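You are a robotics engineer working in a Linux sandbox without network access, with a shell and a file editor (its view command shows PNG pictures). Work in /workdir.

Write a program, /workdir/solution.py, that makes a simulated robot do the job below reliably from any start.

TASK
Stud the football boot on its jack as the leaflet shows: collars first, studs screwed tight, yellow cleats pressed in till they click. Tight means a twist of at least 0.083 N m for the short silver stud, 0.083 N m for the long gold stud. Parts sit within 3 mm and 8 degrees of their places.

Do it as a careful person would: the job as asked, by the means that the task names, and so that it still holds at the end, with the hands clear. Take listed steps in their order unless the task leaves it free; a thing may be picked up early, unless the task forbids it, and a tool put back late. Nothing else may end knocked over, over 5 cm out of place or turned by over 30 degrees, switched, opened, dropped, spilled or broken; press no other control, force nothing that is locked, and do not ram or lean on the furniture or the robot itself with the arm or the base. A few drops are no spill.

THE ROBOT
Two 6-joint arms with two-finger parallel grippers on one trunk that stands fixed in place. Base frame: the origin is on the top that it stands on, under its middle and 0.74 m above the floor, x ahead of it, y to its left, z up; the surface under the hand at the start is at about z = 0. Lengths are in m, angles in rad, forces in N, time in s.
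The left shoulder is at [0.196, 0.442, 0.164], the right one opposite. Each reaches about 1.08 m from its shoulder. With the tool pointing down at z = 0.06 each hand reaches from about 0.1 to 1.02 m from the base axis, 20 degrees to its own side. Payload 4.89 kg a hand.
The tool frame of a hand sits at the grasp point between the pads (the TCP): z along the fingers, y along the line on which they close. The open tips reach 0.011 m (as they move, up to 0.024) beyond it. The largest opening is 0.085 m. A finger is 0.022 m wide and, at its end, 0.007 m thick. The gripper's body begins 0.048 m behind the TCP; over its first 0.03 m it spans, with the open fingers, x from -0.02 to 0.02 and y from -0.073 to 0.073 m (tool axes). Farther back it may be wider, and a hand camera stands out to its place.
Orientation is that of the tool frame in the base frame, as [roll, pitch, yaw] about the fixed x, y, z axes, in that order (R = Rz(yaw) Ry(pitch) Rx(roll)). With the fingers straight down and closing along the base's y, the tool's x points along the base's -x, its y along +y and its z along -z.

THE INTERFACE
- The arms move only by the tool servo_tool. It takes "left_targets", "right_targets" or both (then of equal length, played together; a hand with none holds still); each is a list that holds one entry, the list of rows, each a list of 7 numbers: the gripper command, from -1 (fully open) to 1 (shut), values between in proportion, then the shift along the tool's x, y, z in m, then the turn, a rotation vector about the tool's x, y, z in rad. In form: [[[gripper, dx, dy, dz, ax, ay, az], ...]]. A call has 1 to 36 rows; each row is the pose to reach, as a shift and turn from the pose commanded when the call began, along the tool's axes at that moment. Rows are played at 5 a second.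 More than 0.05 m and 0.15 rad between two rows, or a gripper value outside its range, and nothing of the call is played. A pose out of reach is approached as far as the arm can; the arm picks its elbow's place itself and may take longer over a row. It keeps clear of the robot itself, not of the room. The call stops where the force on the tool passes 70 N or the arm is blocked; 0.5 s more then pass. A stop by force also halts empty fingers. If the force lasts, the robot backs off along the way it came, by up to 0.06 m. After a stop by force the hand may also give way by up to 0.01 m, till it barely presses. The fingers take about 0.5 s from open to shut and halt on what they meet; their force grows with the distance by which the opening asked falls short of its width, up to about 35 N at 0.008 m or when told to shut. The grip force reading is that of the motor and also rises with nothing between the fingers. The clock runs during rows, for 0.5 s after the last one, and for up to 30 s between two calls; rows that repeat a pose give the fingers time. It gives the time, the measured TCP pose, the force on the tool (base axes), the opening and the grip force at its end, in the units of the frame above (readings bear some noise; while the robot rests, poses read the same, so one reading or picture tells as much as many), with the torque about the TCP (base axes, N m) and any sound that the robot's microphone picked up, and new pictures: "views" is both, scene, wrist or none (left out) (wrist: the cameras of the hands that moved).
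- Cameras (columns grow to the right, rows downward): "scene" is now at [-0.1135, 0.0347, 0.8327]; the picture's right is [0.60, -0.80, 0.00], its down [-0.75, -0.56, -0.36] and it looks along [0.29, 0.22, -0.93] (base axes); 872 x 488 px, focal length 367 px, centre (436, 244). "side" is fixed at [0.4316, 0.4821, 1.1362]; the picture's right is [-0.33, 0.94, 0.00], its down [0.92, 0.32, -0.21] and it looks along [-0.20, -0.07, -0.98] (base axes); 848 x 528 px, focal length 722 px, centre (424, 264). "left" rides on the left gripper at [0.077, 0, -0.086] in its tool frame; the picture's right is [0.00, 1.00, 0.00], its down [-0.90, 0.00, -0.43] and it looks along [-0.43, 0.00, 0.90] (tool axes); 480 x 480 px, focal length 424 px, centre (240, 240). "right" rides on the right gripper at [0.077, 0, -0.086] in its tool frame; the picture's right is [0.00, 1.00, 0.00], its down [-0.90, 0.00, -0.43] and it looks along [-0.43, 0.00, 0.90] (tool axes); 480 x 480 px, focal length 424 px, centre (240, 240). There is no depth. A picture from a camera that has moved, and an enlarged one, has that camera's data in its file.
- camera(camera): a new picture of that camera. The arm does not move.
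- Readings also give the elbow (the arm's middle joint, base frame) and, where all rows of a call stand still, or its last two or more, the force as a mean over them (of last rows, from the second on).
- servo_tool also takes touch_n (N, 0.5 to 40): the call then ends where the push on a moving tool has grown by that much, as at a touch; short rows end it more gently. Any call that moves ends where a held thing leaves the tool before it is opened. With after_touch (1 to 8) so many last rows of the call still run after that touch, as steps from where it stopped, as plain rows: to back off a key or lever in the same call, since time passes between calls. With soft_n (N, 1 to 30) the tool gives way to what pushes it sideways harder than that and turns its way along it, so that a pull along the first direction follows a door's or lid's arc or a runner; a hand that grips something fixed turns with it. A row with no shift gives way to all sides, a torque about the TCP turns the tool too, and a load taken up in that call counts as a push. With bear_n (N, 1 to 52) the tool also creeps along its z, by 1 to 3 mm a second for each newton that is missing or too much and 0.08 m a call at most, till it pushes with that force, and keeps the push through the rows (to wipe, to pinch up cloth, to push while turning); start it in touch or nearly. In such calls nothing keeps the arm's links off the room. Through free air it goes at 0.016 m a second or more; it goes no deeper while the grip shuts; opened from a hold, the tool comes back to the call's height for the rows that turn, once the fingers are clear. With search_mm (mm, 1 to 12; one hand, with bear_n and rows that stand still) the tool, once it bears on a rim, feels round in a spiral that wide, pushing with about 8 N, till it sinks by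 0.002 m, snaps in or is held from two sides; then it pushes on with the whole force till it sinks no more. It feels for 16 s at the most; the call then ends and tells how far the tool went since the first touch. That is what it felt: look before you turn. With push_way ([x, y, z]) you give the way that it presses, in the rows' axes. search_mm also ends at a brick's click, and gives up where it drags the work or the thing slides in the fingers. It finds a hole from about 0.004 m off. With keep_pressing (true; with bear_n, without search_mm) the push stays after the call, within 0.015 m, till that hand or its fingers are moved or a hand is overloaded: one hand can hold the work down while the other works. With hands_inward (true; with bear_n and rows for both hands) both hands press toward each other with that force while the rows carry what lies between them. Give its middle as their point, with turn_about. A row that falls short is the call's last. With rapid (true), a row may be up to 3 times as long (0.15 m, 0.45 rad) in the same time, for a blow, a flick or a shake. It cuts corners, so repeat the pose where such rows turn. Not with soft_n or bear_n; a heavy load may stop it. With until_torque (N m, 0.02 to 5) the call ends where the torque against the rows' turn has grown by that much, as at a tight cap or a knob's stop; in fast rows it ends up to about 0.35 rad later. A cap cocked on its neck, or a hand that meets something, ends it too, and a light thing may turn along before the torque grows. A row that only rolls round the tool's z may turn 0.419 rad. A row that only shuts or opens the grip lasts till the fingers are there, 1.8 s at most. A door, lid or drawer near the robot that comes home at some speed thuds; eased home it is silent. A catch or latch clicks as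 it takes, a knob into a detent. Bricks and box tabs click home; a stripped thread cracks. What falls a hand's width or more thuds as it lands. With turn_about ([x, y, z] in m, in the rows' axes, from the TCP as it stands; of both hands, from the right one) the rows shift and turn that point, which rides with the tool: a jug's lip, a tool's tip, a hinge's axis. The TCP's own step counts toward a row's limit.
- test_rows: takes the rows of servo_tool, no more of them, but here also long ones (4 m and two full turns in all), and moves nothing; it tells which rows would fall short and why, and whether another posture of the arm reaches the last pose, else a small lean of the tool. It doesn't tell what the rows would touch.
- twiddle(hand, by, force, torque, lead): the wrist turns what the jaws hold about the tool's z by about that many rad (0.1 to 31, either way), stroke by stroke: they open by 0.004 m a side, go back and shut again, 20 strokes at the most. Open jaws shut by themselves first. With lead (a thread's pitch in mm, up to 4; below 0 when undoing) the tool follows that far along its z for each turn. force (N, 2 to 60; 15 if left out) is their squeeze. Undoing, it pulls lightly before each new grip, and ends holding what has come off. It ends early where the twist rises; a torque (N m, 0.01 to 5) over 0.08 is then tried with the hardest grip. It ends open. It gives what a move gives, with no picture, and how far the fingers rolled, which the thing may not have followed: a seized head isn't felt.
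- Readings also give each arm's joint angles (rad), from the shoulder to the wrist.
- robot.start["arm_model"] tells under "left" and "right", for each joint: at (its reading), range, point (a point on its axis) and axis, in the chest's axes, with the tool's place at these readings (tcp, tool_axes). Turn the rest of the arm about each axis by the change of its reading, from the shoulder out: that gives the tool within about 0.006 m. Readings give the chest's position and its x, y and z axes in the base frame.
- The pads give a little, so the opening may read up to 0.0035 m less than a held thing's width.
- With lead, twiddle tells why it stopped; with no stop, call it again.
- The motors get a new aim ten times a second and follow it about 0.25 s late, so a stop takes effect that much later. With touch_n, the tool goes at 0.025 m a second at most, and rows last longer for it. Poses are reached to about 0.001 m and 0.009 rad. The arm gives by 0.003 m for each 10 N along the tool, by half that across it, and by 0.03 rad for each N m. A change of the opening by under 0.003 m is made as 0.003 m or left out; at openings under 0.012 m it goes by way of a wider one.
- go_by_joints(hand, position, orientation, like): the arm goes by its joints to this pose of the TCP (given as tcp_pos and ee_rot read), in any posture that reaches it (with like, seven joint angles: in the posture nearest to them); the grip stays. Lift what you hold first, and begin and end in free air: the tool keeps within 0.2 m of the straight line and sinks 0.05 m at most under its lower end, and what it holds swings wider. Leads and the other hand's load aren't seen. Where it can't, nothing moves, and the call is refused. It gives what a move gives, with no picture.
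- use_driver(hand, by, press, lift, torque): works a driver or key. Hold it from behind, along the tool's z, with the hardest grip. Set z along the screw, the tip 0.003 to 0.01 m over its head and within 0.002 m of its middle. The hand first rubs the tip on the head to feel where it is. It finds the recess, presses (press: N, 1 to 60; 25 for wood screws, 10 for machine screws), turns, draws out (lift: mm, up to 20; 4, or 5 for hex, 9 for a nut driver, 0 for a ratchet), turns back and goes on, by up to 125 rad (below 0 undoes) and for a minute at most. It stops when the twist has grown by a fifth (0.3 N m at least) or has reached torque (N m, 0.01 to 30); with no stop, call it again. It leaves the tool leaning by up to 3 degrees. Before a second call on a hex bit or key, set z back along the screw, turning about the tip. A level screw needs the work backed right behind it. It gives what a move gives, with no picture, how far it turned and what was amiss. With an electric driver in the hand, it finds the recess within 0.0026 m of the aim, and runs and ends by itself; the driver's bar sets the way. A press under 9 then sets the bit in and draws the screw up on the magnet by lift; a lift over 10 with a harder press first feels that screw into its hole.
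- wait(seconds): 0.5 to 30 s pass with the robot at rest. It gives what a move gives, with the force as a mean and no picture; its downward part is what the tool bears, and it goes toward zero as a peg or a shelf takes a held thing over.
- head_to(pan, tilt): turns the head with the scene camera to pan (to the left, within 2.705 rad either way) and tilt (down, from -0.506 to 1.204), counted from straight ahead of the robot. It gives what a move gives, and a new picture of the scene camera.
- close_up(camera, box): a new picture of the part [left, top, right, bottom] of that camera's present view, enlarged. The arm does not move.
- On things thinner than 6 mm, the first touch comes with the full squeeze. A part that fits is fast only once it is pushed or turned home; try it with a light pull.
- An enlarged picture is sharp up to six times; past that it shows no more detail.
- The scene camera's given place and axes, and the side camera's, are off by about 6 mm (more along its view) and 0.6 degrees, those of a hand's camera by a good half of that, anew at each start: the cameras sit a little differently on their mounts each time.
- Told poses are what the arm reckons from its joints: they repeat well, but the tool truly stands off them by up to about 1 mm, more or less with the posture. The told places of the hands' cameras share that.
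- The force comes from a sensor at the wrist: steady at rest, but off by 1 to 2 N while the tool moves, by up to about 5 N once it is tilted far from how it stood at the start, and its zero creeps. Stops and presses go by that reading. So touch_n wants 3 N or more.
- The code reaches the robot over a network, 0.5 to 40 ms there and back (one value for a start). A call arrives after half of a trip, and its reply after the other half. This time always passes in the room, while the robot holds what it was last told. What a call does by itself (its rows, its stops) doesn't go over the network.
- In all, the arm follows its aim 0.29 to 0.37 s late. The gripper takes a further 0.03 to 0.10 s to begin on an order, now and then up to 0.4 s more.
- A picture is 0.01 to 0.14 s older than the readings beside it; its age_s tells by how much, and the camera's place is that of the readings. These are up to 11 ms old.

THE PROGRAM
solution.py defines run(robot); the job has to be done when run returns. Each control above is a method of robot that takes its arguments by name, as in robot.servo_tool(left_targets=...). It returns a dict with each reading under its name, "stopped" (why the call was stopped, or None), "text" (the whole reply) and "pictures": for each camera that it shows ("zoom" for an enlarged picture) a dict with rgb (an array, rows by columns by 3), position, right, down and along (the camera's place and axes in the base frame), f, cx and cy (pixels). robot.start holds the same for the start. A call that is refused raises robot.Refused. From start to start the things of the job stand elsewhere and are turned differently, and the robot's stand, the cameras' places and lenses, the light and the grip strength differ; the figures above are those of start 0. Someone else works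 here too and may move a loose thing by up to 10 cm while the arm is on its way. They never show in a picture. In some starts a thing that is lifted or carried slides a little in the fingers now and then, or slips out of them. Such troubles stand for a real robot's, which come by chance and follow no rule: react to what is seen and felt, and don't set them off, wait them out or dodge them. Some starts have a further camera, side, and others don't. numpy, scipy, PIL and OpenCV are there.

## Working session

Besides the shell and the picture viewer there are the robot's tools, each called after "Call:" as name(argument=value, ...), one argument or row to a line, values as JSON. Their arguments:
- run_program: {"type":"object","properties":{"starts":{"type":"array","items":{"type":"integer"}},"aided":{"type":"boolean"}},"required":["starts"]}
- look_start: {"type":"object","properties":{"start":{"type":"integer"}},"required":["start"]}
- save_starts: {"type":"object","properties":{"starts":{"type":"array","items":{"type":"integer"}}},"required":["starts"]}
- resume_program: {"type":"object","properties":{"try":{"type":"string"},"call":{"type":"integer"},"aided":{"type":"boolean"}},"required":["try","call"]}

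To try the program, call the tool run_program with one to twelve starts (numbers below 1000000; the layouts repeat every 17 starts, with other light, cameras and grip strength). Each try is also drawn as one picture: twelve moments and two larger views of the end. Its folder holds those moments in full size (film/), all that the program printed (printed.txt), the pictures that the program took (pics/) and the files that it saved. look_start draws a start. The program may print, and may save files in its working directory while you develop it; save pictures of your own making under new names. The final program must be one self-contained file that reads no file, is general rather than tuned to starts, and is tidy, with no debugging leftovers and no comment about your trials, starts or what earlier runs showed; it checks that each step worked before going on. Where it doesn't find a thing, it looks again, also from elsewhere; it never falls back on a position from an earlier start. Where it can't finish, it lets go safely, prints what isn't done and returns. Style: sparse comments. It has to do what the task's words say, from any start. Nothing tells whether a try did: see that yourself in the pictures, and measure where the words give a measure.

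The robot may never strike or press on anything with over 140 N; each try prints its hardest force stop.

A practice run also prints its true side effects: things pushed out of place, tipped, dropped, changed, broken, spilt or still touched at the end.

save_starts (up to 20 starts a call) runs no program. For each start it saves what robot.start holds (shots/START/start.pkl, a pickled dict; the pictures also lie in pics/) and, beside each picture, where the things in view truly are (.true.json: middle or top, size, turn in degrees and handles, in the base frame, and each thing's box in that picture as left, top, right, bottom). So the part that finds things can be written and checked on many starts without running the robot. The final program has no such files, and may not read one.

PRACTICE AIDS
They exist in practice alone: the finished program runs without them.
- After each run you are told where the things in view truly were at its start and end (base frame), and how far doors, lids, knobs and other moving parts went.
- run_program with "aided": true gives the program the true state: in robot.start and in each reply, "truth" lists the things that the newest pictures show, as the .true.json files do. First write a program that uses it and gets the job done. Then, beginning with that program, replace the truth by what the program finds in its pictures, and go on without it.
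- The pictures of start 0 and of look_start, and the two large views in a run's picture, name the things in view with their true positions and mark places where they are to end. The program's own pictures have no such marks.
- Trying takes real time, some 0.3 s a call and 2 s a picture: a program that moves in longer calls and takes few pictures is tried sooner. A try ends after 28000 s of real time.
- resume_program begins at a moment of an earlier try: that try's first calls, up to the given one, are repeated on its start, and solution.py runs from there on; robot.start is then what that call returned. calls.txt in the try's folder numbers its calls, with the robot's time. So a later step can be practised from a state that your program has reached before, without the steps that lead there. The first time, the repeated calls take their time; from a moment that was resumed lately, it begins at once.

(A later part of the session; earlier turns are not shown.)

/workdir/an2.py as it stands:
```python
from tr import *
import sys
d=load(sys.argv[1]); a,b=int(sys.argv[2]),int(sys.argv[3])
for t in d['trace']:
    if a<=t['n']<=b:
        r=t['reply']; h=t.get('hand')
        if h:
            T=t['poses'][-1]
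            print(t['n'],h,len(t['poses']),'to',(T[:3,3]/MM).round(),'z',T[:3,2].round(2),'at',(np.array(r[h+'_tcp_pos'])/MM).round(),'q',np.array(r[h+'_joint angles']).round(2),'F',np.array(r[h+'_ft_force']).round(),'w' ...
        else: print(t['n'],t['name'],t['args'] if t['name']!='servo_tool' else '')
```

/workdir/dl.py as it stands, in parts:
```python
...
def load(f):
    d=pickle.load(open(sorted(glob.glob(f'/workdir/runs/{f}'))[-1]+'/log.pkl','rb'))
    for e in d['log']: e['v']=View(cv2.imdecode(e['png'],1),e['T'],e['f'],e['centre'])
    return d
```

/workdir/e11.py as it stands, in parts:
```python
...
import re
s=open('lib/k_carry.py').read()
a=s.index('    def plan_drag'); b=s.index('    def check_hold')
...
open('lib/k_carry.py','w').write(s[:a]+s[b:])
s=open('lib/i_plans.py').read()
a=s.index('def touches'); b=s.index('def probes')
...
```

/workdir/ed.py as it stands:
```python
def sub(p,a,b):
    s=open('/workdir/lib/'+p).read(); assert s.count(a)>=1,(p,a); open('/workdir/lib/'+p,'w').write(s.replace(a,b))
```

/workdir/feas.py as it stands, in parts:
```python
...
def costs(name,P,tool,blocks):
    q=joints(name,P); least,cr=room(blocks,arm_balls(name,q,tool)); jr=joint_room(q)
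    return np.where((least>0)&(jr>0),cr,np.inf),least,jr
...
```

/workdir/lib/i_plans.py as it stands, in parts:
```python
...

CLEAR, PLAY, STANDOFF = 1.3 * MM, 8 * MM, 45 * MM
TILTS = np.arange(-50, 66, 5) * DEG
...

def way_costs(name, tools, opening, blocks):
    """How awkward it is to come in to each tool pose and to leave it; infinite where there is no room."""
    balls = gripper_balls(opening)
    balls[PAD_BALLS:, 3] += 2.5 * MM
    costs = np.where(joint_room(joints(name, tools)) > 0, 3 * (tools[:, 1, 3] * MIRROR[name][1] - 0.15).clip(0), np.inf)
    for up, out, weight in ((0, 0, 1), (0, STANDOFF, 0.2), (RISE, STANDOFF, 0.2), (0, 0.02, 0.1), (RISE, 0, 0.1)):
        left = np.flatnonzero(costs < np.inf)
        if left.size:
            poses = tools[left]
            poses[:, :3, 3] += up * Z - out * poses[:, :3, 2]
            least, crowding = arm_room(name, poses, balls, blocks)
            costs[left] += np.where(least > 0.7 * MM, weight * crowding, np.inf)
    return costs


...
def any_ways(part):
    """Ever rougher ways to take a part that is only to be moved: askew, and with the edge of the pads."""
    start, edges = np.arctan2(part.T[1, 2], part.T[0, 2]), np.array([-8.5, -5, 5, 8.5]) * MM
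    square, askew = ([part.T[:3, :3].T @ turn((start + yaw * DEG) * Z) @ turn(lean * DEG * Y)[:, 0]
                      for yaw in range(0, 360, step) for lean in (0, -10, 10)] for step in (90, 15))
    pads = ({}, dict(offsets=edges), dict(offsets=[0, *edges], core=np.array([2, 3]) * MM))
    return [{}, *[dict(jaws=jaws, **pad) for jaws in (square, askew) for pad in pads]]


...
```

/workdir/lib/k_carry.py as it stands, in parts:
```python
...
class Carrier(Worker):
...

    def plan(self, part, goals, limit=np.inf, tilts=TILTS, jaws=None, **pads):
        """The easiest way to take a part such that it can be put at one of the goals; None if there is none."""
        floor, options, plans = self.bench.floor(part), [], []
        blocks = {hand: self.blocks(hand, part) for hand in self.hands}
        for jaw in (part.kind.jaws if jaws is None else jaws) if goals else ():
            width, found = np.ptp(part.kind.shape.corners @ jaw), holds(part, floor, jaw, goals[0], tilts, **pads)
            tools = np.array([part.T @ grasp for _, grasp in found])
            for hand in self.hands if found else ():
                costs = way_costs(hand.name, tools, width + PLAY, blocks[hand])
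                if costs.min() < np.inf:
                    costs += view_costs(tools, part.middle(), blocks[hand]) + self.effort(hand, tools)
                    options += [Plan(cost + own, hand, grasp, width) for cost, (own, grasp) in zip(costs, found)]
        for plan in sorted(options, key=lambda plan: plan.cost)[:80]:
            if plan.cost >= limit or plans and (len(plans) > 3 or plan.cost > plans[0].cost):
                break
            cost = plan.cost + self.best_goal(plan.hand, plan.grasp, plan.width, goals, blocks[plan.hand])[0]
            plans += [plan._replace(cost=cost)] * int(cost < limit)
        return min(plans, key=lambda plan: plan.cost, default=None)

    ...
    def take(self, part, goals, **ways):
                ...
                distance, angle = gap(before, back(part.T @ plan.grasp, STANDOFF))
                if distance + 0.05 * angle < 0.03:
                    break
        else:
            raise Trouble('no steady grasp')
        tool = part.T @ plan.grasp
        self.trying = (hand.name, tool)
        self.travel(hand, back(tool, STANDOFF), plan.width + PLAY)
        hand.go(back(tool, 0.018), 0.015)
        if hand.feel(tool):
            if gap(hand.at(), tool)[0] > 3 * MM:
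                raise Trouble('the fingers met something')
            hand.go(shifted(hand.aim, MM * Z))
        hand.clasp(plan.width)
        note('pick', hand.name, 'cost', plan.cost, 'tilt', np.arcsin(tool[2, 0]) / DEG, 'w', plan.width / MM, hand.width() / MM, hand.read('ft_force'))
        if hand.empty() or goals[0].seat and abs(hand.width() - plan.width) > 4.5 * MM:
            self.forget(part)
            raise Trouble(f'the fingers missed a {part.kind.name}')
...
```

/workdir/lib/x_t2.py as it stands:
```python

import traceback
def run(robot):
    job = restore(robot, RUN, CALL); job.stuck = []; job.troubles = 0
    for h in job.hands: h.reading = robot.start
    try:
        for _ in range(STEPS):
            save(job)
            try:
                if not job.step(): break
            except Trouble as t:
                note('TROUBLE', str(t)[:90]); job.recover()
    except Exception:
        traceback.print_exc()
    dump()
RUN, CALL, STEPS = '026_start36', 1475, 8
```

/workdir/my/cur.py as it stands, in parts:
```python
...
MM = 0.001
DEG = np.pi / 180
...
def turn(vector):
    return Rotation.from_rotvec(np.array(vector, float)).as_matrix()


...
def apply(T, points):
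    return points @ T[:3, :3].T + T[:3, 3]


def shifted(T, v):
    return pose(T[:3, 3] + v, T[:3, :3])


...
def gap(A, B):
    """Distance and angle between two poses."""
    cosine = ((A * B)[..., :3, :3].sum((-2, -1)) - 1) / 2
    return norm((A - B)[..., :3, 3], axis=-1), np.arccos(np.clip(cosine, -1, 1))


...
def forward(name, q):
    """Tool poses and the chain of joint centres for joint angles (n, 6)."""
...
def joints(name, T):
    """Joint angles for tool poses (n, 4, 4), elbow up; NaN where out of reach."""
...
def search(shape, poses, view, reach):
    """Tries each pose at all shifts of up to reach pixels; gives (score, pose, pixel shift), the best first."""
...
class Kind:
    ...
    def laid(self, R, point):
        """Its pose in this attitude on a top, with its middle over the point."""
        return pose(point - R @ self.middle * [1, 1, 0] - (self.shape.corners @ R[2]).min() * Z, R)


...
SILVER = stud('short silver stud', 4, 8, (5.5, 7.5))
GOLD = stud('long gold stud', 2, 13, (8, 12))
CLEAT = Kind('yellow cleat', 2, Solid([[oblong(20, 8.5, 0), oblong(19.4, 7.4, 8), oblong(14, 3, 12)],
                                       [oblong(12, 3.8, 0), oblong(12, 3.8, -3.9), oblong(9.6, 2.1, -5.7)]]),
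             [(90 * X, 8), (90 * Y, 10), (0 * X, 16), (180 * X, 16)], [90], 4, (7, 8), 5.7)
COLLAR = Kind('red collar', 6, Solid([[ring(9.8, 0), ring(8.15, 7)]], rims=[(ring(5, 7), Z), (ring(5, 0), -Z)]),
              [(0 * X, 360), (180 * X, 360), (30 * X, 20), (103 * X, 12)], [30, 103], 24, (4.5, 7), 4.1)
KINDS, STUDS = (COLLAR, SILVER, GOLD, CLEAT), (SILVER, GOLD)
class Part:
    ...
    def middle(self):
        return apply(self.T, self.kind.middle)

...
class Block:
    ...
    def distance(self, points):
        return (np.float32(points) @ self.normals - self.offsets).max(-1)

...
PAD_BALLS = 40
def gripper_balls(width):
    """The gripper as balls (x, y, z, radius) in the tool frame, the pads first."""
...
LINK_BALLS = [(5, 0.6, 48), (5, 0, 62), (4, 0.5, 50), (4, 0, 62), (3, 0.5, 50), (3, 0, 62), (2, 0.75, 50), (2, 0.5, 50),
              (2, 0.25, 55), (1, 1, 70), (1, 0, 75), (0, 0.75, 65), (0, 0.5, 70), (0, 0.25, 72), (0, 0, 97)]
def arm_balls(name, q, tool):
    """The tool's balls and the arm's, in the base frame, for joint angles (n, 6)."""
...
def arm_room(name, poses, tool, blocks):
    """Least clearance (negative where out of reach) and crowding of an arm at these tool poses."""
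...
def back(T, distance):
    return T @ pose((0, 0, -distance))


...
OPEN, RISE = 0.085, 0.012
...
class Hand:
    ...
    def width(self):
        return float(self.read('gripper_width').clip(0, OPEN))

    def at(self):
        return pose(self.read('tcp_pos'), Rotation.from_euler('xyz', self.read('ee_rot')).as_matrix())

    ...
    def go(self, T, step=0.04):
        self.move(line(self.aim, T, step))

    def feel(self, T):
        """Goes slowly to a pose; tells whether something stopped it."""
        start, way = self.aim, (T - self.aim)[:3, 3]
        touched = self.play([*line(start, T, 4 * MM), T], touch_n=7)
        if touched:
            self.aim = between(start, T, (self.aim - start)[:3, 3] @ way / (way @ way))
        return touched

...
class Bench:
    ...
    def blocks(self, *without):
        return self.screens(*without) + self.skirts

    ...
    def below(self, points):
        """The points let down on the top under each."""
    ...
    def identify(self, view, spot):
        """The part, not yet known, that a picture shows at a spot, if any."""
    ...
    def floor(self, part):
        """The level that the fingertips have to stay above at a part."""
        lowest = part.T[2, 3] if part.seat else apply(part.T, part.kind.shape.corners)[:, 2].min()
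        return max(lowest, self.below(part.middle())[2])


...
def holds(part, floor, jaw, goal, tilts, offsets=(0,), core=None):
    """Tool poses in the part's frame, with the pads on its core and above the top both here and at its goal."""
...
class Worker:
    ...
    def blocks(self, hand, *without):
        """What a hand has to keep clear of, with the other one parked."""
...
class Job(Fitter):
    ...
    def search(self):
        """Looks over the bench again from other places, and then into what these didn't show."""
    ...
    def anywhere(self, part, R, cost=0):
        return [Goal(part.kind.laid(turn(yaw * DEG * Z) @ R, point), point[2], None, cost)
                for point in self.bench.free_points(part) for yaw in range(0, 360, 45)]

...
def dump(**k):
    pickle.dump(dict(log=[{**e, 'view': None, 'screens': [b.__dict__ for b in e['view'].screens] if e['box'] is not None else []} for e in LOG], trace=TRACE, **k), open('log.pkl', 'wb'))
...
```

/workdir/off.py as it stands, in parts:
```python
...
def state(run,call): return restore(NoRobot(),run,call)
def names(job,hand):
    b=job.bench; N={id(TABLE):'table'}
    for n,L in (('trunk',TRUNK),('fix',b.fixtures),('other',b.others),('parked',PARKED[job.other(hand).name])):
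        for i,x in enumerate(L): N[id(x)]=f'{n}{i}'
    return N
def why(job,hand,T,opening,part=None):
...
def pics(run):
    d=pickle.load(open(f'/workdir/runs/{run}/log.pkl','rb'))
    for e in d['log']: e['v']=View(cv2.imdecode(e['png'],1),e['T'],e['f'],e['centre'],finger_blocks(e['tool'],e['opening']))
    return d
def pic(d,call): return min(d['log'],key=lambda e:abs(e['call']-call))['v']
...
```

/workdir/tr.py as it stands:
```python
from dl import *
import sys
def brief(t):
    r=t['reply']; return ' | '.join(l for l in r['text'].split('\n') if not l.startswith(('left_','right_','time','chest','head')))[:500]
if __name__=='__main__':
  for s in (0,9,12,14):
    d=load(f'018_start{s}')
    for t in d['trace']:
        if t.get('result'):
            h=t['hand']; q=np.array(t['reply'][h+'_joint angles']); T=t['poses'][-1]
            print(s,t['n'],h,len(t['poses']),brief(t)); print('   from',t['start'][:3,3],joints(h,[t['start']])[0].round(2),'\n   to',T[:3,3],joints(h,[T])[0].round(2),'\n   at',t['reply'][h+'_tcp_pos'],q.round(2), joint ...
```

```bash
cd /workdir && cat > e12.py <<'EOF'
from ed import sub
sub('i_plans.py','CLEAR, PLAY, STANDOFF = 1.3 * MM, 8 * MM, 45 * MM','CLEAR, MARGIN, PLAY, STANDOFF = 1.3 * MM, 2.5 * MM, 8 * MM, 45 * MM')
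sub('i_plans.py','def way_costs(name, tools, opening, blocks):','def way_costs(name, tools, opening, blocks, margin=MARGIN):')
sub('i_plans.py','balls[PAD_BALLS:, 3] += 2.5 * MM','balls[PAD_BALLS:, 3] += margin')
sub('k_carry.py','tilts=TILTS, jaws=None, **pads):','tilts=TILTS, jaws=None, margin=MARGIN, **pads):')
sub('k_carry.py','''                costs = way_costs(hand.name, tools, width + PLAY, blocks[hand])
                if costs.min()''','''                costs = way_costs(hand.name, tools, width + PLAY, blocks[hand], margin)
                if costs.min()''')
EOF
python3 e12.py; cat > mc2.py <<'EOF'
from off import *
import time,glob
seed=int(sys.argv[1]); rng=np.random.default_rng(seed)
out=[]
for run in sys.argv[2:]:
    call=sorted(int(f.split('_')[-1][:-4]) for f in glob.glob(f'runs/{run}/state_*.pkl'))[14]
    job=state(run,call); b=job.bench; b.parts=[p for p in b.parts if p.seat]; job.shunned=[]
    for h in job.hands: h.part=None
    res=[]
    while len(res)<30:
        kind=[COLLAR,COLLAR,COLLAR,SILVER,SILVER,GOLD,CLEAT][rng.integers(7)]; p=np.r_[b.boot[0,3]+rng.normal()*.075,b.boot[1,3]+rng.uniform(-.17,.17),.02]
        R=turn(rng.uniform(0,7)*Z)@(turn(90*DEG*X) if kind is not COLLAR else turn(rng.choice([0,180,0,180,103])*DEG*X))
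        part=Part(kind,kind.laid(R,b.below(p))); pts=apply(part.T,kind.shape.corners)+.3*MM*Z
        if min(k.distance(pts).min() for k in b.blocks())<0: continue
        under=min(k.distance(np.c_[part.middle()[None,:2],[.11]]).min() for k in b.upper)<0
        if under and rng.random()<.7: continue
        b.parts.append(part); g=job.anywhere(part,part.T[:3,:3]); lvl=-1
        W=any_ways(part); W=W+[dict(W[-1],margin=0),dict(W[-1],margin=-1.5*MM)]
        for i,w in enumerate(W):
            if i in(2,4,5): continue
            if job.plan(part,g,**w): lvl=i; break
        b.parts.pop(); res.append(lvl)
        if lvl<0 or lvl>6: print(run,lvl,kind.name[:8],'lean',round(np.arccos(R[2,2])/DEG),((part.middle()-b.boot[:3,3])/MM).round(),'under' if under else '','leaf %.0f'%(b.others[0].distance(part.middle())/MM),flush=True); out.append((run,call,kind.name,part.T,lvl))
    print(run,np.bincount(np.array(res)+1,minlength=10),flush=True)
pickle.dump(out,open(f'my/mc2_{seed}.pkl','wb'))
EOF
export OMP_NUM_THREADS=1 OPENBLAS_NUM_THREADS=1; (timeout 560 python3 mc2.py 1 031_start41 031_start40 031_start42 > my/mc2a.txt 2>&1 &  sleep 3; timeout 560 python3 mc2.py 2 031_start46 031_start49 031_start50 > my/mc2b.txt 2>&1; wait); cat my/mc2a.txt my/mc2b.txt
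```

```text
031_start41 8 short si lean 90 [ 68. -26.   6.]  leaf 31
031_start41 8 short si lean 90 [65. 45.  6.]  leaf 38
031_start41 [ 0 20  6  0  1  0  0  1  0  2]
031_start40 -1 yellow c lean 90 [-25.   4.  15.] under leaf 540
031_start40 7 red coll lean 180 [-13. -72.   3.] under leaf 468
031_start40 -1 red coll lean 0 [-42.  -5.  15.]  leaf 540
031_start40 [ 2 20  4  0  3  0  0  0  1  0]
/workdir/mc2.py:23: RuntimeWarning: invalid value encountered in arccos
  if lvl<0 or lvl>6: print(run,lvl,kind.name[:8],'lean',round(np.arccos(R[2,2])/DEG),((part.middle()-b.boot[:3,3])/MM).round(),'under' if under else '','leaf %.0f'%(b.others[0].distance(part.middle())/MM),flush=True); out.append((run,call,kind.name,part.T,lvl))
Traceback (most recent call last):
  File "/workdir/mc2.py", line 23, in <module>
    if lvl<0 or lvl>6: print(run,lvl,kind.name[:8],'lean',round(np.arccos(R[2,2])/DEG),((part.middle()-b.boot[:3,3])/MM).round(),'under' if under else '','leaf %.0f'%(b.others[0].distance(part.middle())/MM),flush=True); out.append((run,call,kind.name,part.T,lvl))
                                                          ~~~~~^^^^^^^^^^^^^^^^^^^^^^^
ValueError: cannot convert float NaN to integer
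031_start46 -1 red coll lean 0 [63.  4.  3.]  leaf 59
031_start46 -1 red coll lean 180 [ 16. -32.  15.] under leaf 107
031_start46 -1 short si lean 90 [ -3. -18.  17.] under leaf 126
031_start46 7 short si lean 90 [-44. 130.   6.]  leaf 166
031_start46 [ 3 11 10  0  1  0  0  4  1  0]
031_start49 -1 red coll lean 180 [-32.  78.  15.]  leaf 122
031_start49 -1 red coll lean 0 [34. 73. 15.]  leaf 56
031_start49 -1 long gol lean 90 [ 21. -11.  17.] under leaf 72
031_start49 -1 short si lean 90 [23. 84. 17.] under leaf 67
031_start49 -1 long gol lean 90 [ -9. -42.  17.] under leaf 103
031_start49 [ 5 20  4  0  0  0  0  1  0  0]
031_start50 -1 short si lean 90 [23.  8. 17.] under leaf 531
031_start50 -1 yellow c lean 90 [-31. -10.  15.] under leaf 532
031_start50 [ 2 21  3  0  3  0  0  1  0  0]
```

```bash
cd /workdir && cat > e13.py <<'EOF'
from ed import sub
sub('i_plans.py','''    """Ever rougher ways to take a part that is only to be moved: askew, and with the edge of the pads."""''',
'''    """Ever rougher ways to take a part that is only to be moved: with the pads' edge, askew, in a narrow gap."""''')
sub('i_plans.py','''    return [{}, *[dict(jaws=jaws, **pad) for jaws in (square, askew) for pad in pads]]
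''','''    ways = [{}, *[dict(jaws=jaws, **pad) for jaws in (square, askew) for pad in pads]]
    return ways + [dict(ways[-1], margin=margin) for margin in (0.5 * MM, -1.5 * MM)]
''')
sub('k_carry.py','''        hand.go(back(tool, 0.018), 0.015)
        if hand.feel(tool):''','''        if hand.feel(tool):''')
EOF
python3 e13.py; sed -i "s/^RUN, CALL, STEPS.*/RUN, CALL, STEPS = '031_start41', 478, 5/" lib/x_t2.py; python3 mk.py x_dev.py x_t2.py; python3 an2.py 031_start50 284 292 | cut -c1-330; grep -n "^28[0-9] \|^29[0-9] " runs/031_start50/notes.txt | cut -c1-200; python3 an2.py 031_start45 205 212 | cut -c1-330;  grep -n "^12[0-9] \|^13[0-9] \|^20[0-9] \|^21[0-9] " runs/031_start45/notes.txt | cut -c1-200
```

```text
2010 lines
284 left 7 to [242. -80.  46.] z [ 0.03 -0.87 -0.5 ] at [242. -80.  46.] q [0.63 0.72 0.   2.52 4.06 0.82 2.57] F [-0. -0.  1.] w 0.0232 False | 
285 close_up {'camera': 'left', 'box': [160.0, 179.0, 309.0, 327.0]}
286 left 2 to [242. -80.  46.] z [ 0.04 -0.87 -0.5 ] at [242. -80.  45.] q [0.62 0.72 0.   2.52 4.06 0.82 2.57] F [0. 0. 1.] w 0.0232 False | 
287 left 3 to [ 243. -103.   32.] z [ 0.04 -0.87 -0.5 ] at [ 243. -103.   32.] q [0.68 0.77 0.   2.44 4.07 0.86 2.62] F [-1.  0.  1.] w 0.0232 False | 
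288 left 6 to [ 243. -119.   23.] z [ 0.04 -0.87 -0.5 ] at [ 243. -118.   24.] q [0.71 0.8  0.   2.4  4.07 0.89 2.65] F [-1.  0.  1.] w 0.0232 False | the left forearm leant on something, up to 49 N
289 servo_tool 
290 left 3 to [ 245. -119.   25.] z [ 0.04 -0.87 -0.5 ] at [ 245. -119.   25.] q [0.72 0.8  0.   2.4  4.08 0.89 2.66] F [-1.  0.  1.] w 0.0232 False | the left forearm leant on something, up to 13 N
291 left 4 to [243. -80.  48.] z [ 0.04 -0.87 -0.5 ] at [242. -79.  47.] q [0.63 0.72 0.   2.52 4.07 0.83 2.58] F [-0.  0.  1.] w 0.0232 False | the left forearm leant on something, up to 4 N
292 left 4 to [242. -95.  62.] z [ 0.03 -0.64 -0.77] at [242. -95.  61.] q [0.77 0.37 0.   2.41 3.33 1.11 2.51] F [-0.  0.  0.] w 0.0232 False | 
115:281 STATE  t 513.10
116:283 found long go [244.5,-140.1,6.5] lean 90.00 False
117:283 STATE  t 515.60
118:283 --- long gold stud [244.5,-140.1,6.5] direct 0
119:285 recheck long go [82.,31.,17.,66.] [-0.3,0.5,-0.] 0.18
120:289 TROUBLE stopped in row 4 (left hand): the arm was blocked (forearm on something outside); the comm
121:291 STATE  t 531.90
122:291 --- long gold stud [244.2,-139.5,6.5] direct 0
123:293 recheck long go [84.,32.,10.,61.] [1.3,-0.4,-0.] 0.20
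124:297 pick left cost 4.73 tilt 40.00 w 15.00 14.90 [-0.5,0.3,0.8]
205 right 3 to [462. 123.  41.] z [-0. -0. -1.] at [462. 123.  41.] q [0.73 0.61 0.   1.58 2.2  1.57 0.78] F [-0. -0.  0.] w 0.0292 False | 
206 right 4 to [462. 123.  86.] z [-0. -0. -1.] at [462. 123.  86.] q [0.73 0.55 0.   1.55 2.1  1.57 0.78] F [-0.  0.  0.] w 0.0292 False | 
207 right 5 to [490. 124. 172.] z [-0.42  0.   -0.91] at [490. 123. 171.] q [0.62 0.69 0.   1.06 1.38 1.32 0.56] F [0. 1. 2.] w 0.0292 False | 
208 close_up {'camera': 'right', 'box': [174.0, 179.0, 289.0, 293.0]}
209 right 24 to [ 360. -700.  520.] z [-0.  0. -1.] at [ 363. -702.  516.] q [-1.08 -0.14  0.    1.25  1.11  1.57 -0.59] F [-0. -0.  0.] w 0.0292 False | 
210 right 2 to [ 360. -700.  520.] z [-0.  0. -1.] at [ 364. -702.  516.] q [-1.08 -0.14  0.    1.25  1.11  1.57 -0.59] F [-0. -0.  0.] w 0.0292 False | 
211 left 3 to [360. 700. 520.] z [ 0.  0. -1.] at [360. 699. 519.] q [-1.09 -0.15  0.    1.25  1.1   1.57 -0.58] F [ 1.  0. -0.] w 0.0286 False | 
212 left 24 to [500.  79.  57.] z [-0.61  0.67 -0.42] at [501.  76.  59.] q [ 0.53  0.99  0.    0.96  0.84  1.83 -0.13] F [ 2. -0. -3.] w 0.0286 False | 
30:122 hold 0.85 [0.1,-0.,0.] [-0.1,-0.5,-0.2] 15.00
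31:122 seat 0.96 [0.2,0.1,-0.3]
32:125 probe [0.,0.,0.] -0.32 [-0.1,0.1,-0.4]
33:126 put lift 5.57 [-0.1,0.2,-0.8] [1.2,2.7,2.4] tilt -39.73 [395.,59.9,15.7]
34:129 recheck long go [82.,25.,3.,53.] [-0.2,-0.2,-0.] 0.22
35:129 STATE  t 225.40
36:129 --- short silver stud [161.,180.8,6.5] direct 0
37:129 TROUBLE no free way
38:129 STATE  t 225.40
39:129 --- short silver stud [161.,180.8,6.5] direct 0
40:129 TROUBLE no free way
41:129 STATE  t 225.40
42:129 --- long gold stud [206.7,64.6,6.5] relay 0
43:131 recheck long go [78.,31.,9.,53.] [0.2,-0.1,-0.] 0.30
44:135 pick right cost 2.54 tilt 0.00 w 15.00 15.00 [0.1,0.3,0.4]
45:139 put lift 0.00 [0.2,0.5,-0.] [-0.7,-0.1,0.5] tilt -0.00 [244.4,-92.9,6.5]
77:200 pick right cost 3.11 tilt 0.00 w 20.86 20.70 [0.3,0.3,-0.4]
78:204 put lift 0.00 [0.1,0.2,-0.] [-0.4,-0.5,0.7] tilt 0.00 [456.7,126.1,20.3]
79:206 STATE  t 390.40
80:208 found yellow  [458.8,124.,20.3] lean 90.00 False
81:208 STATE  t 392.60
82:208 --- yellow cleat [458.8,124.,20.3] direct 0
83:210 resync 3.71
84:210 TROUBLE the arm was held up
85:210 STATE  t 400.70
86:210 --- yellow cleat [458.8,124.,20.3] direct 0
87:213 resync 2.09
88:214 recheck yellow  [85.,25.,6.,72.] [0.1,0.2,0.] 0.02
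89:218 pick left cost 6.75 tilt 65.00 w 20.00 19.00 [2.7,-0.8,-2.4]
```

Call:
resume_program(
  try="031_start41",
  call=478,
  aided=true,
)

```text
start 41: the program ran to its end; ended at 902 s after 3 calls; force stops 0; side effects: none; picture: runs/032_start41/film.png
truly, at the start (base frame, m): red stud collar middle [0.285, 0.19, 0.02], turned -90.0 degrees; red stud collar middle [0.299, 0.235, 0.016], turned -125.0 degrees; red stud collar middle [0.305, 0.289, 0.012], turned -87.0 degrees; red stud collar middle [0.345, 0.19, 0.02], turned -90.0 degrees; red stud collar middle [0.345, 0.24, 0.02], turned -90.0 degrees; red stud collar middle [0.345, 0.29, 0.02], turned -90.0 degrees; short silver stud middle [0.212, -0.116, 0.006], turned 57.0 degrees; short silver stud middle [0.423, -0.424, 0.006], turned -72.0 degrees; short silver stud middle [0.188, -0.344, 0.006], turned -48.0 degrees; short silver stud middle [0.215, 0.014, 0.006], turned 163.0 degrees; long gold stud middle [0.125, -0.154, 0.006], turned -24.0 degrees; long gold stud middle [0.547, -0.272, 0.006], turned 92.0 degrees; yellow cleat middle [0.467, -0.204, 0.004], turned -136.0 degrees; yellow cleat middle [0.302, -0.113, 0.004], turned -85.0 degrees; leaflet middle [0.564, 0.096, 0.133], turned -93.0 degrees
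truly, at the end (base frame, m): red stud collar middle [0.329, -0.026, 0.122], turned -45.0 degrees; red stud collar middle [0.378, -0.076, 0.122], turned 169.0 degrees; red stud collar middle [0.432, 0.075, 0.004], turned 123.0 degrees; red stud collar middle [0.381, -0.026, 0.122], turned -151.0 degrees; red stud collar middle [0.372, 0.084, 0.122], turned -87.0 degrees; red stud collar middle [0.339, 0.084, 0.122], turned -87.0 degrees; short silver stud middle [0.285, -0.19, 0.016], turned -61.0 degrees; short silver stud middle [0.345, -0.289, 0.016], turned -61.0 degrees; short silver stud middle [0.346, -0.19, 0.016], turned -75.0 degrees; short silver stud middle [0.285, -0.29, 0.016], turned 14.0 degrees; long gold stud middle [0.285, -0.24, 0.019], turned 106.0 degrees; long gold stud middle [0.345, -0.239, 0.019], turned 120.0 degrees; yellow cleat middle [0.405, -0.215, 0.019], turned -89.0 degrees; yellow cleat middle [0.405, -0.265, 0.019], turned -89.0 degrees; leaflet middle [0.564, 0.096, 0.133], turned -93.0 degrees
```

```bash
cd /workdir && cat runs/032_start41/notes.txt | cut -c1-200 | head -24; cat runs/032_start41/printed.txt | head -30
```

```text
478 STATE  t 871.50
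479 found red col [432.2,75.4,3.5] lean 0.06 False
479 STATE  t 871.50
479 --- red collar [432.2,75.4,3.5] relay 0
479 TROUBLE a red collar is out of reach
479 STATE  t 871.50
480 found red col [432.3,75.4,3.5] lean 0.14 False
480 STATE  t 871.50
480 --- red collar [432.3,75.4,3.5] relay 0
480 TROUBLE a red collar is out of reach
480 STATE  t 871.50
481 found red col [432.2,75.4,3.5] lean 0.16 False
```

```bash
cd /workdir && cat > dg.py <<'EOF'
from off import *
import collections
job=state('031_start41',478); b=job.bench
d=pics('031_start41'); part=b.identify(pic(d,479),np.array([.432,.0755,.006]))
goals=job.anywhere(part,part.T[:3,:3]); print(len(goals))
W=any_ways(part)[-1]
for h in job.hands:
  rows=[]
  for j in W['jaws']:
    w=np.ptp(part.kind.shape.corners@j)
    for c,g in holds(part,b.floor(part),j,goals[0],TILTS,offsets=W['offsets'],core=W['core'])+holds(part,b.floor(part),j,goals[0],TILTS,offsets=W['offsets']):
        rows.append((part.T@g,w))
  tools=np.array([r[0] for r in rows]); bl=job.blocks(h,part); res=[]
  for up,out in ((0,0),(0,STANDOFF),(RISE,STANDOFF),(0,.02),(RISE,0)):
    P=tools.copy(); P[:,:3,3]+=up*Z-out*P[:,:3,2]
    res.append(arm_room(h.name,P,gripper_balls(rows[0][1]+PLAY),bl)[0])
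  res=np.array(res).T
  for i in np.argsort(-res.min(1))[:8]:
    T=tools[i]; k=res[i].argmin(); up,out=((0,0),(0,STANDOFF),(RISE,STANDOFF),(0,.02),(RISE,0))[k]
    print(h.name,(res[i]/MM).round(1),T[:3,1].round(2),T[:3,2].round(2),why(job,h,shifted(back(T,out),up*Z),rows[i][1]+PLAY,part))
EOF
python3 dg.py
```

```text
368
right [ 1.4 20.9 27.  12.7  8.5] [-0.68  0.73  0.  ] [-0.19 -0.18 -0.97] table:b0:2 fix17:b85:3 fix22:b41:1
right [ 1.4 20.9 27.  12.7  8.5] [-0.68  0.73  0.  ] [-0.19 -0.18 -0.97] table:b0:2 fix17:b85:3 fix22:b41:1
right [ 1.1 14.4 17.8  9.   7.1] [ 0.73  0.68 -0.  ] [-0.12  0.13 -0.98] table:b0:2 fix17:b85:1 fix22:b63:2
right [ 1.1 14.4 17.8  9.   7.1] [ 0.73  0.68 -0.  ] [-0.12  0.13 -0.98] table:b0:2 fix17:b85:1 fix22:b63:2
right [ 0.9 17.6 20.4 11.6  8.5] [ 0.73  0.68 -0.  ] [-0.18  0.19 -0.97] table:b0:2 fix22:b63:1
right [ 0.9 17.6 20.4 11.6  8.5] [ 0.73  0.68 -0.  ] [-0.18  0.19 -0.97] table:b0:2 fix22:b63:1
right [ 0.9 20.5 22.3 11.1  8.5] [-0.85  0.53  0.  ] [-0.14 -0.22 -0.97] table:b0:2 fix22:b41:1
right [ 0.9 20.5 22.3 11.1  8.5] [-0.85  0.53  0.  ] [-0.14 -0.22 -0.97] table:b0:2 fix22:b41:1
left [ 1.4 20.9 27.  12.7  8.5] [-0.68  0.73  0.  ] [-0.19 -0.18 -0.97] table:b0:2 fix17:b85:3 fix22:b41:1
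left [ 1.4 20.9 27.  12.7  8.5] [-0.68  0.73  0.  ] [-0.19 -0.18 -0.97] table:b0:2 fix17:b85:3 fix22:b41:1
left [ 1.1 14.4 17.8  9.   7.1] [ 0.73  0.68 -0.  ] [-0.12  0.13 -0.98] table:b0:2 fix17:b85:1 fix22:b63:2
left [ 1.1 14.4 17.8  9.   7.1] [ 0.73  0.68 -0.  ] [-0.12  0.13 -0.98] table:b0:2 fix17:b85:1 fix22:b63:2
left [ 0.9 20.1 21.4  9.8  4.5] [ 0.68 -0.73 -0.  ] [-0.06 -0.06 -1.  ] table:b4:2 fix17:b81:3 fix22:b62:2 other0:b85:1
left [ 0.9 17.6 20.4 11.6  8.5] [ 0.73  0.68 -0.  ] [-0.18  0.19 -0.97] table:b0:2 fix22:b63:1
left [ 0.9 17.6 20.4 11.6  8.5] [ 0.73  0.68 -0.  ] [-0.18  0.19 -0.97] table:b0:2 fix22:b63:1
left [ 0.9 19.9 22.3 10.5  8.5] [ 0.85 -0.53 -0.  ] [-0.14 -0.22 -0.97] table:b4:2 fix22:b62:1 other0:b85:3
```

```bash
cd /workdir && cat > e14.py <<'EOF'
from ed import sub
sub('i_plans.py','''    return ways + [dict(ways[-1], margin=margin) for margin in (0.5 * MM, -1.5 * MM)]
''','''    return ways + [dict(way, margin=margin) for margin in (0.5 * MM, -1.5 * MM) for way in ways[-3:]]
''')
EOF
python3 e14.py; cat > dg.py <<'EOF'
from off import *
job=state('031_start41',478); b=job.bench
d=pics('031_start41'); part=b.identify(pic(d,479),np.array([.432,.0755,.006]))
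goals=job.anywhere(part,part.T[:3,:3]); print(len(goals))
for i,w in enumerate(any_ways(part)):
    t=time.time(); p=job.plan(part,goals,**w); print(i,p and round(p.cost,1),'%.1fs'%(time.time()-t))
for run,call,name,T,lvl in pickle.load(open('my/mc2_2.pkl','rb')):
    job=state(run,call); b=job.bench; b.parts=[p for p in b.parts if p.seat]; job.shunned=[]
    for h in job.hands: h.part=None
    part=Part(next(k for k in KINDS if k.name==name),T); g=job.anywhere(part,T[:3,:3])
    print(run,name,((part.middle()-b.boot[:3,3])/MM).round(),next((i for i,w in enumerate(any_ways(part)) if i>6 and job.plan(part,g,**w)),None))
EOF
python3 dg.py; python3 mk.py x_dev.py x_t2.py
```

```text
368
0 None 0.5s
1 None 0.1s
2 None 0.3s
3 None 0.1s
4 None 0.7s
5 None 1.8s
6 None 0.4s
7 None 0.6s
8 6.4 2.4s
9 None 0.4s
10 6.3 1.5s
11 5.7 2.7s
12 None 0.4s
031_start46 red collar [63.  4.  3.] None
031_start46 red collar [ 16. -32.  15.] None
031_start46 short silver stud [ -3. -18.  17.] None
031_start46 short silver stud [-44. 130.   6.] 7
031_start49 red collar [-32.  78.  15.] None
031_start49 red collar [34. 73. 15.] None
031_start49 long gold stud [ 21. -11.  17.] None
031_start49 short silver stud [23. 84. 17.] None
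031_start49 long gold stud [ -9. -42.  17.] None
031_start50 short silver stud [23.  8. 17.] 11
031_start50 yellow cleat [-31. -10.  15.] None
2010 lines
```

Call:
resume_program(
  try="031_start41",
  call=478,
  aided=true,
)

```text
start 41: the program ran to its end; ended at 953 s after 28 calls; force stops 0; side effects: none; picture: runs/033_start41/film.png
truly, at the start (base frame, m): red stud collar middle [0.285, 0.19, 0.02], turned -90.0 degrees; red stud collar middle [0.299, 0.235, 0.016], turned -125.0 degrees; red stud collar middle [0.305, 0.289, 0.012], turned -87.0 degrees; red stud collar middle [0.345, 0.19, 0.02], turned -90.0 degrees; red stud collar middle [0.345, 0.24, 0.02], turned -90.0 degrees; red stud collar middle [0.345, 0.29, 0.02], turned -90.0 degrees; short silver stud middle [0.212, -0.116, 0.006], turned 57.0 degrees; short silver stud middle [0.423, -0.424, 0.006], turned -72.0 degrees; short silver stud middle [0.188, -0.344, 0.006], turned -48.0 degrees; short silver stud middle [0.215, 0.014, 0.006], turned 163.0 degrees; long gold stud middle [0.125, -0.154, 0.006], turned -24.0 degrees; long gold stud middle [0.547, -0.272, 0.006], turned 92.0 degrees; yellow cleat middle [0.467, -0.204, 0.004], turned -136.0 degrees; yellow cleat middle [0.302, -0.113, 0.004], turned -85.0 degrees; leaflet middle [0.564, 0.096, 0.133], turned -93.0 degrees
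truly, at the end (base frame, m):
```

```bash
cd /workdir && cat runs/033_start41/notes.txt | cut -c1-200 | head -24; cat runs/033_start41/printed.txt | head -30; grep -l "leant on" runs/031*/*.txt | head; cat > lean.py <<'EOF'
import pickle,glob,sys,re
from tr import *
for run in sorted(glob.glob('/workdir/runs/'+sys.argv[1])):
    d=load(run.split('/')[-1])
    for t in d['trace']:
        x=t['reply'].get('text','')
        for l in x.split('\n'):
            if re.search('leant|struck|bump|thud|crack|touch(ed|es) ',l): print(run.split('/')[-1],t['n'],l[:140])
EOF
python3 lean.py '031*'
```

```text
478 STATE  t 871.50
479 found red col [432.1,75.8,3.5] lean 0.11 False
479 STATE  t 871.50
479 --- red collar [432.1,75.8,3.5] relay 0
482 recheck red col [92.,31.,51.,28.] [0.1,-0.4,0.] 1.05
485 pick right cost 6.65 tilt 14.04 w 19.58 17.70 [0.1,-1.1,0.8]
487 TROUBLE stopped in row 9 (right hand): the held thing left the tool; the commanded pose is now the
487 STATE  t 907.00
492 found red col [382.8,144.8,3.5] lean 170.64 False
492 STATE  t 914.00
492 --- red collar [382.8,144.8,3.5] relay 2
495 recheck red col [91.,19.,72.,42.] [-0.3,-0.2,-0.] 10.27
498 pick right cost 4.29 tilt -28.68 w 19.60 19.10 [-0.2,-0.1,0.2]
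502 put lift 0.00 [0.8,-0.,0.3] [-0.4,-0.6,1.2] tilt -19.95 [196.,-39.9,8.2]
504 STATE  t 950.30
506 found red col [196.4,-39.7,3.5] lean 173.07 False
031_start41 445 heard: thud
031_start42 432 heard: thud
031_start43 345 heard: thud
031_start50 288 the left forearm leant on something, up to 49 N
031_start50 289 the left forearm leant on something, up to 77 N
031_start50 290 the left forearm leant on something, up to 13 N
031_start50 291 the left forearm leant on something, up to 4 N
```

```bash
cd /workdir && python3 lean.py '02[1-6]*' | grep -v thud | head -30; cat > dg.py <<'EOF'
from off import *
from tr import load
def show(run,st,n):
    job=state(run,st); d=load(run); t=next(t for t in d['trace'] if t['n']==n); r=t['reply']; name=t.get('hand') or next(k for k in t['args'] if 'targets' in k).split('_')[0]
    h=next(h for h in job.hands if h.name==name); h.reading=r; T=h.at(); q=joints(name,[T]); ch=forward(name,q)[1][0]
    print(run,n,name,q.round(2),'elbow',r[name+'_elbow'],'boot',job.bench.boot[:3,3].round(3),'holder',job.bench.holder[:3,3].round(3)); print((ch/MM).round())
    B=arm_balls(name,q,gripper_balls(h.width()))[0]; N=names(job,h)
    for k in job.blocks(h):
        dd=k.distance(B[-15:,:3])-B[-15:,3]
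        if dd.min()<.03: print('  ',N.get(id(k),'part'),LINK_BALLS[dd.argmin()],round(dd.min()/MM),(B[-15:][dd.argmin(),:3]/MM).round())
show('031_start50',283,288)
show('026_start35',sorted(int(f.split('_')[-1][:-4]) for f in __import__('glob').glob('runs/026_start35/state_*.pkl') if int(f.split('_')[-1][:-4])<287)[-1],287)
EOF
python3 dg.py
```

```text
021_start0 331 the right forearm leant on something, up to 34 N
021_start0 333 the right forearm leant on something, up to 37 N
021_start0 334 the right forearm leant on something, up to 45 N
021_start0 335 the right forearm leant on something, up to 13 N
023_start19 281 the right forearm leant on something, up to 8 N
023_start19 282 the right forearm leant on something, up to 9 N
023_start19 283 the right forearm leant on something, up to 6 N
024_start33 308 the left forearm leant on something, up to 19 N
024_start33 309 the left forearm leant on something, up to 20 N
031_start50 288 left [[0.71 0.8  2.4  4.07 0.89 2.65]] elbow [0.2861, 0.215, 0.4599] boot [ 0.405  0.26  -0.   ] holder [0.394 0.01  0.   ]
[[-29. 317. 164.]
 [201. 118. 461.]
 [290. 221. 461.]
 [274. 235.  69.]
 [186. 134.  69.]
 [235.  92. 146.]
 [238.   5.  96.]]
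   table (4, 0, 62) 7 [186. 134.  69.]
   trunk4 (0, 0, 97) -39 [-29. 317. 164.]
   fix15 (3, 0, 62) 26 [274. 235.  69.]
   fix16 (3, 0, 62) 30 [274. 235.  69.]
026_start35 287 left [[0.73 0.72 2.49 4.03 0.82 2.57]] elbow [0.264, 0.2272, 0.483] boot [ 0.407  0.259 -0.   ] holder [0.396 0.009 0.   ]
[[-31. 319. 164.]
 [177. 131. 483.]
 [269. 232. 483.]
 [247. 251.  92.]
 [157. 152.  92.]
 [208. 106. 165.]
 [202.  19. 115.]]
   table (4, 0, 62) 30 [157. 152.  92.]
   trunk4 (0, 0, 97) -38 [-31. 319. 164.]Traceback (most recent call last):
  File "/workdir/lean.py", line 4, in <module>
    d=load(run.split('/')[-1])
  File "/workdir/dl.py", line 29, in load
    d=pickle.load(open(sorted(glob.glob(f'/workdir/runs/{f}'))[-1]+'/log.pkl','rb'))
                  ~~~~^^^^^^^^^^^^^^^^^^^^^^^^^^^^^^^^^^^^^^^^^^^^^^^^^^^^^^^^^^^^^
FileNotFoundError: [Errno 2] No such file or directory: '/workdir/runs/025_start37/log.pkl'
```

```bash
cd /workdir && python3 lean.py '026*' | grep -v thud | head; cat > dg.py <<'EOF'
from off import *
from tr import load
import glob
def show(run,n):
    st=max(c for c in (int(f.split('_')[-1][:-4]) for f in glob.glob(f'runs/{run}/state_*.pkl')) if c<n)
    try: job=state(run,st)
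    except Exception as e: print(run,e); return
    d=load(run); t=next(t for t in d['trace'] if t['n']==n); r=t['reply']; name=t.get('hand') or next(k for k in t['args'] if 'targets' in k).split('_')[0]
    h=next(h for h in job.hands if h.name==name); h.reading=r; T=h.at(); q=joints(name,[T]); ch=forward(name,q)[1][0]
    print(run,n,name,q.round(2),'tcp',(T[:3,3]/MM).round(),'boot',job.bench.boot[:3,3].round(3),'holder',job.bench.holder[:3,3].round(3),[l for l in r['text'].split('\n') if 'leant' in l or 'blocked' in l]); print((ch[2:]/MM).round().tolist())
    B=arm_balls(name,q,gripper_balls(h.width()))[0]; N=names(job,h)
    for k in job.blocks(h):
        dd=k.distance(B[-15:-2,:3])-B[-15:-2,3]
        if dd.min()<.06: print('  ',N.get(id(k),'part'),LINK_BALLS[dd.argmin()],round(dd.min()/MM),(B[-15:][dd.argmin(),:3]/MM).round())
for a in [('021_start0',333),('023_start19',282),('024_start33',308),('026_start35',287),('031_start50',289)]: show(*a)
EOF
python3 dg.py
```

```text
026_start35 285 the left forearm leant on something, up to 21 N
026_start35 286 the left forearm leant on something, up to 21 N
026_start35 287 the left forearm leant on something, up to 96 N
021_start0 333 right [[-0.24  0.29  2.36  1.91  0.6   0.73]] tcp [ 421. -166.   58.] boot [ 0.354  0.21  -0.   ] holder [ 0.344 -0.04   0.   ] ['the right forearm leant on something, up to 37 N']
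[[177.0, -449.0, 572.0], [357.0, -494.0, 226.0], [389.0, -364.0, 226.0], [461.0, -382.0, 159.0], [445.0, -293.0, 117.0]]Traceback (most recent call last):
  File "/workdir/dg.py", line 15, in <module>
    for a in [('021_start0',333),('023_start19',282),('024_start33',308),('026_start35',287),('031_start50',289)]: show(*a)
                                                                                                                   ~~~~^^^^
  File "/workdir/dg.py", line 12, in show
    for k in job.blocks(h):
             ~~~~~~~~~~^^^
  File "/workdir/my/cur.py", line 1307, in blocks
    known = self.bench.blocks(hand.part, *without)
  File "/workdir/my/cur.py", line 1116, in blocks
    return self.screens(*without) + self.skirts
                                    ^^^^^^^^^^^
AttributeError: 'Bench' object has no attribute 'skirts'
```

```bash
cd /workdir && sed -i "s/    d=load(run); t=next/    job.bench.__dict__.setdefault('skirts',[]); job.bench.__dict__.setdefault('inserts',[])\n    d=load(run); t=next/" dg.py && python3 dg.py; python3 an2.py 026_start35 282 288 | cut -c1-300
```

```text
021_start0 333 right [[-0.24  0.29  2.36  1.91  0.6   0.73]] tcp [ 421. -166.   58.] boot [ 0.354  0.21  -0.   ] holder [ 0.344 -0.04   0.   ] ['the right forearm leant on something, up to 37 N']
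[[177.0, -449.0, 572.0], [357.0, -494.0, 226.0], [389.0, -364.0, 226.0], [461.0, -382.0, 159.0], [445.0, -293.0, 117.0]]
   other0 (5, 0, 62) 38 [ 461. -382.  159.]
   other5 (5, 0, 62) 28 [ 461. -382.  159.]
023_start19 282 right [[0.84 0.77 2.39 3.92 0.77 2.49]] tcp [148. 142.  23.] boot [0.354 0.26  0.   ] holder [0.343 0.01  0.   ] ['the right forearm leant on something, up to 9 N']
[[258.0, -198.0, 468.0], [253.0, -204.0, 76.0], [153.0, -115.0, 76.0], [201.0, -61.0, 145.0], [179.0, 23.0, 95.0]]
   table (4, 0, 62) 14 [ 153. -115.   76.]
   trunk1 (4, 0, 62) 54 [ 153. -115.   76.]
   other3 (3, 0, 62) 14 [ 253. -204.   76.]
024_start33 308 left [[0.71 0.8  2.39 4.07 0.89 2.66]] tcp [ 244. -119.   24.] boot [ 0.406  0.26  -0.   ] holder [0.395 0.01  0.   ] ['the left forearm leant on something, up to 19 N']
[[291.0, 220.0, 460.0], [275.0, 234.0, 68.0], [187.0, 132.0, 68.0], [236.0, 90.0, 145.0], [239.0, 4.0, 95.0]]
   table (4, 0, 62) 6 [187. 132.  68.]
   fix15 (3, 0, 62) 26 [275. 234.  68.]
   fix16 (3, 0, 62) 30 [275. 234.  68.]
   fix17 (3, 0, 62) 48 [275. 234.  68.]
   fix18 (3, 0, 62) 38 [275. 234.  68.]
   fix22 (3, 0, 62) 35 [275. 234.  68.]
   part (3, 0, 62) 50 [275. 234.  68.]
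026_start35 287 left [[0.73 0.72 2.49 4.03 0.82 2.57]] tcp [ 193. -103.   43.] boot [ 0.407  0.259 -0.   ] holder [0.396 0.009 0.   ] ['the left forearm leant on something, up to 96 N', 'stopped in row 3 (left hand): the arm was blocked (forearm on something outside); the commanded pose is now the measured one']
[[269.0, 232.0, 483.0], [247.0, 251.0, 92.0], [157.0, 152.0, 92.0], [208.0, 106.0, 165.0], [202.0, 19.0, 115.0]]
   table (4, 0, 62) 30 [157. 152.  92.]
   fix15 (3, 0, 62) 58 [247. 251.  92.]
   fix16 (3, 0, 62) 59 [247. 251.  92.]
031_start50 289 left [[0.71 0.8  2.4  4.08 0.89 2.66]] tcp [ 245. -119.   25.] boot [ 0.405  0.26  -0.   ] holder [0.394 0.01  0.   ] ['the left forearm leant on something, up to 77 N', 'stopped in row 4 (left hand): the arm was blocked (forearm on something outside); the commanded pose is now the measured one']
[[290.0, 220.0, 460.0], [274.0, 234.0, 69.0], [186.0, 133.0, 69.0], [234.0, 91.0, 146.0], [239.0, 4.0, 96.0]]
   table (4, 0, 62) 7 [186. 133.  69.]
   fix15 (3, 0, 62) 26 [274. 234.  69.]
   fix16 (3, 0, 62) 29 [274. 234.  69.]
   fix17 (3, 0, 62) 47 [274. 234.  69.]
   fix18 (3, 0, 62) 38 [274. 234.  69.]
   fix22 (3, 0, 62) 35 [274. 234.  69.]
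   part (3, 0, 62) 49 [274. 234.  69.]
282 left 14 to [199. -79.  46.] z [-0.06 -0.86 -0.5 ] at [199. -78.  46.] q [0.66 0.71 0.   2.56 4.04 0.77 2.5 ] F [ 2.  0. -2.] w 0.0232 False | 
283 close_up {'camera': 'left', 'box': [158.0, 178.0, 304.0, 324.0]}
284 left 2 to [199. -79.  46.] z [-0.06 -0.86 -0.5 ] at [199. -78.  45.] q [0.66 0.71 0.   2.56 4.04 0.77 2.5 ] F [ 2.  0. -2.] w 0.0232 False | 
285 left 3 to [ 198. -103.   32.] z [-0.06 -0.86 -0.5 ] at [ 197. -101.   32.] q [0.72 0.76 0.   2.49 4.06 0.81 2.56] F [ 2.  0. -2.] w 0.0232 False | the left forearm leant on something, up to 21 N
286 left 2 to [ 198. -103.   32.] z [-0.06 -0.86 -0.5 ] at [ 197. -101.   32.] q [0.72 0.76 0.   2.49 4.06 0.81 2.56] F [ 2.  0. -2.] w 0.0232 False | the left forearm leant on something, up to 21 N
287 servo_tool 
288 left 38 to [360. 700. 520.] z [ 0.  0. -1.] at [388. 695. 507.] q [-1.03 -0.14  0.    1.29  1.17  1.54 -0.48] F [-0. -0.  0.] w 0.0232 False | 
```

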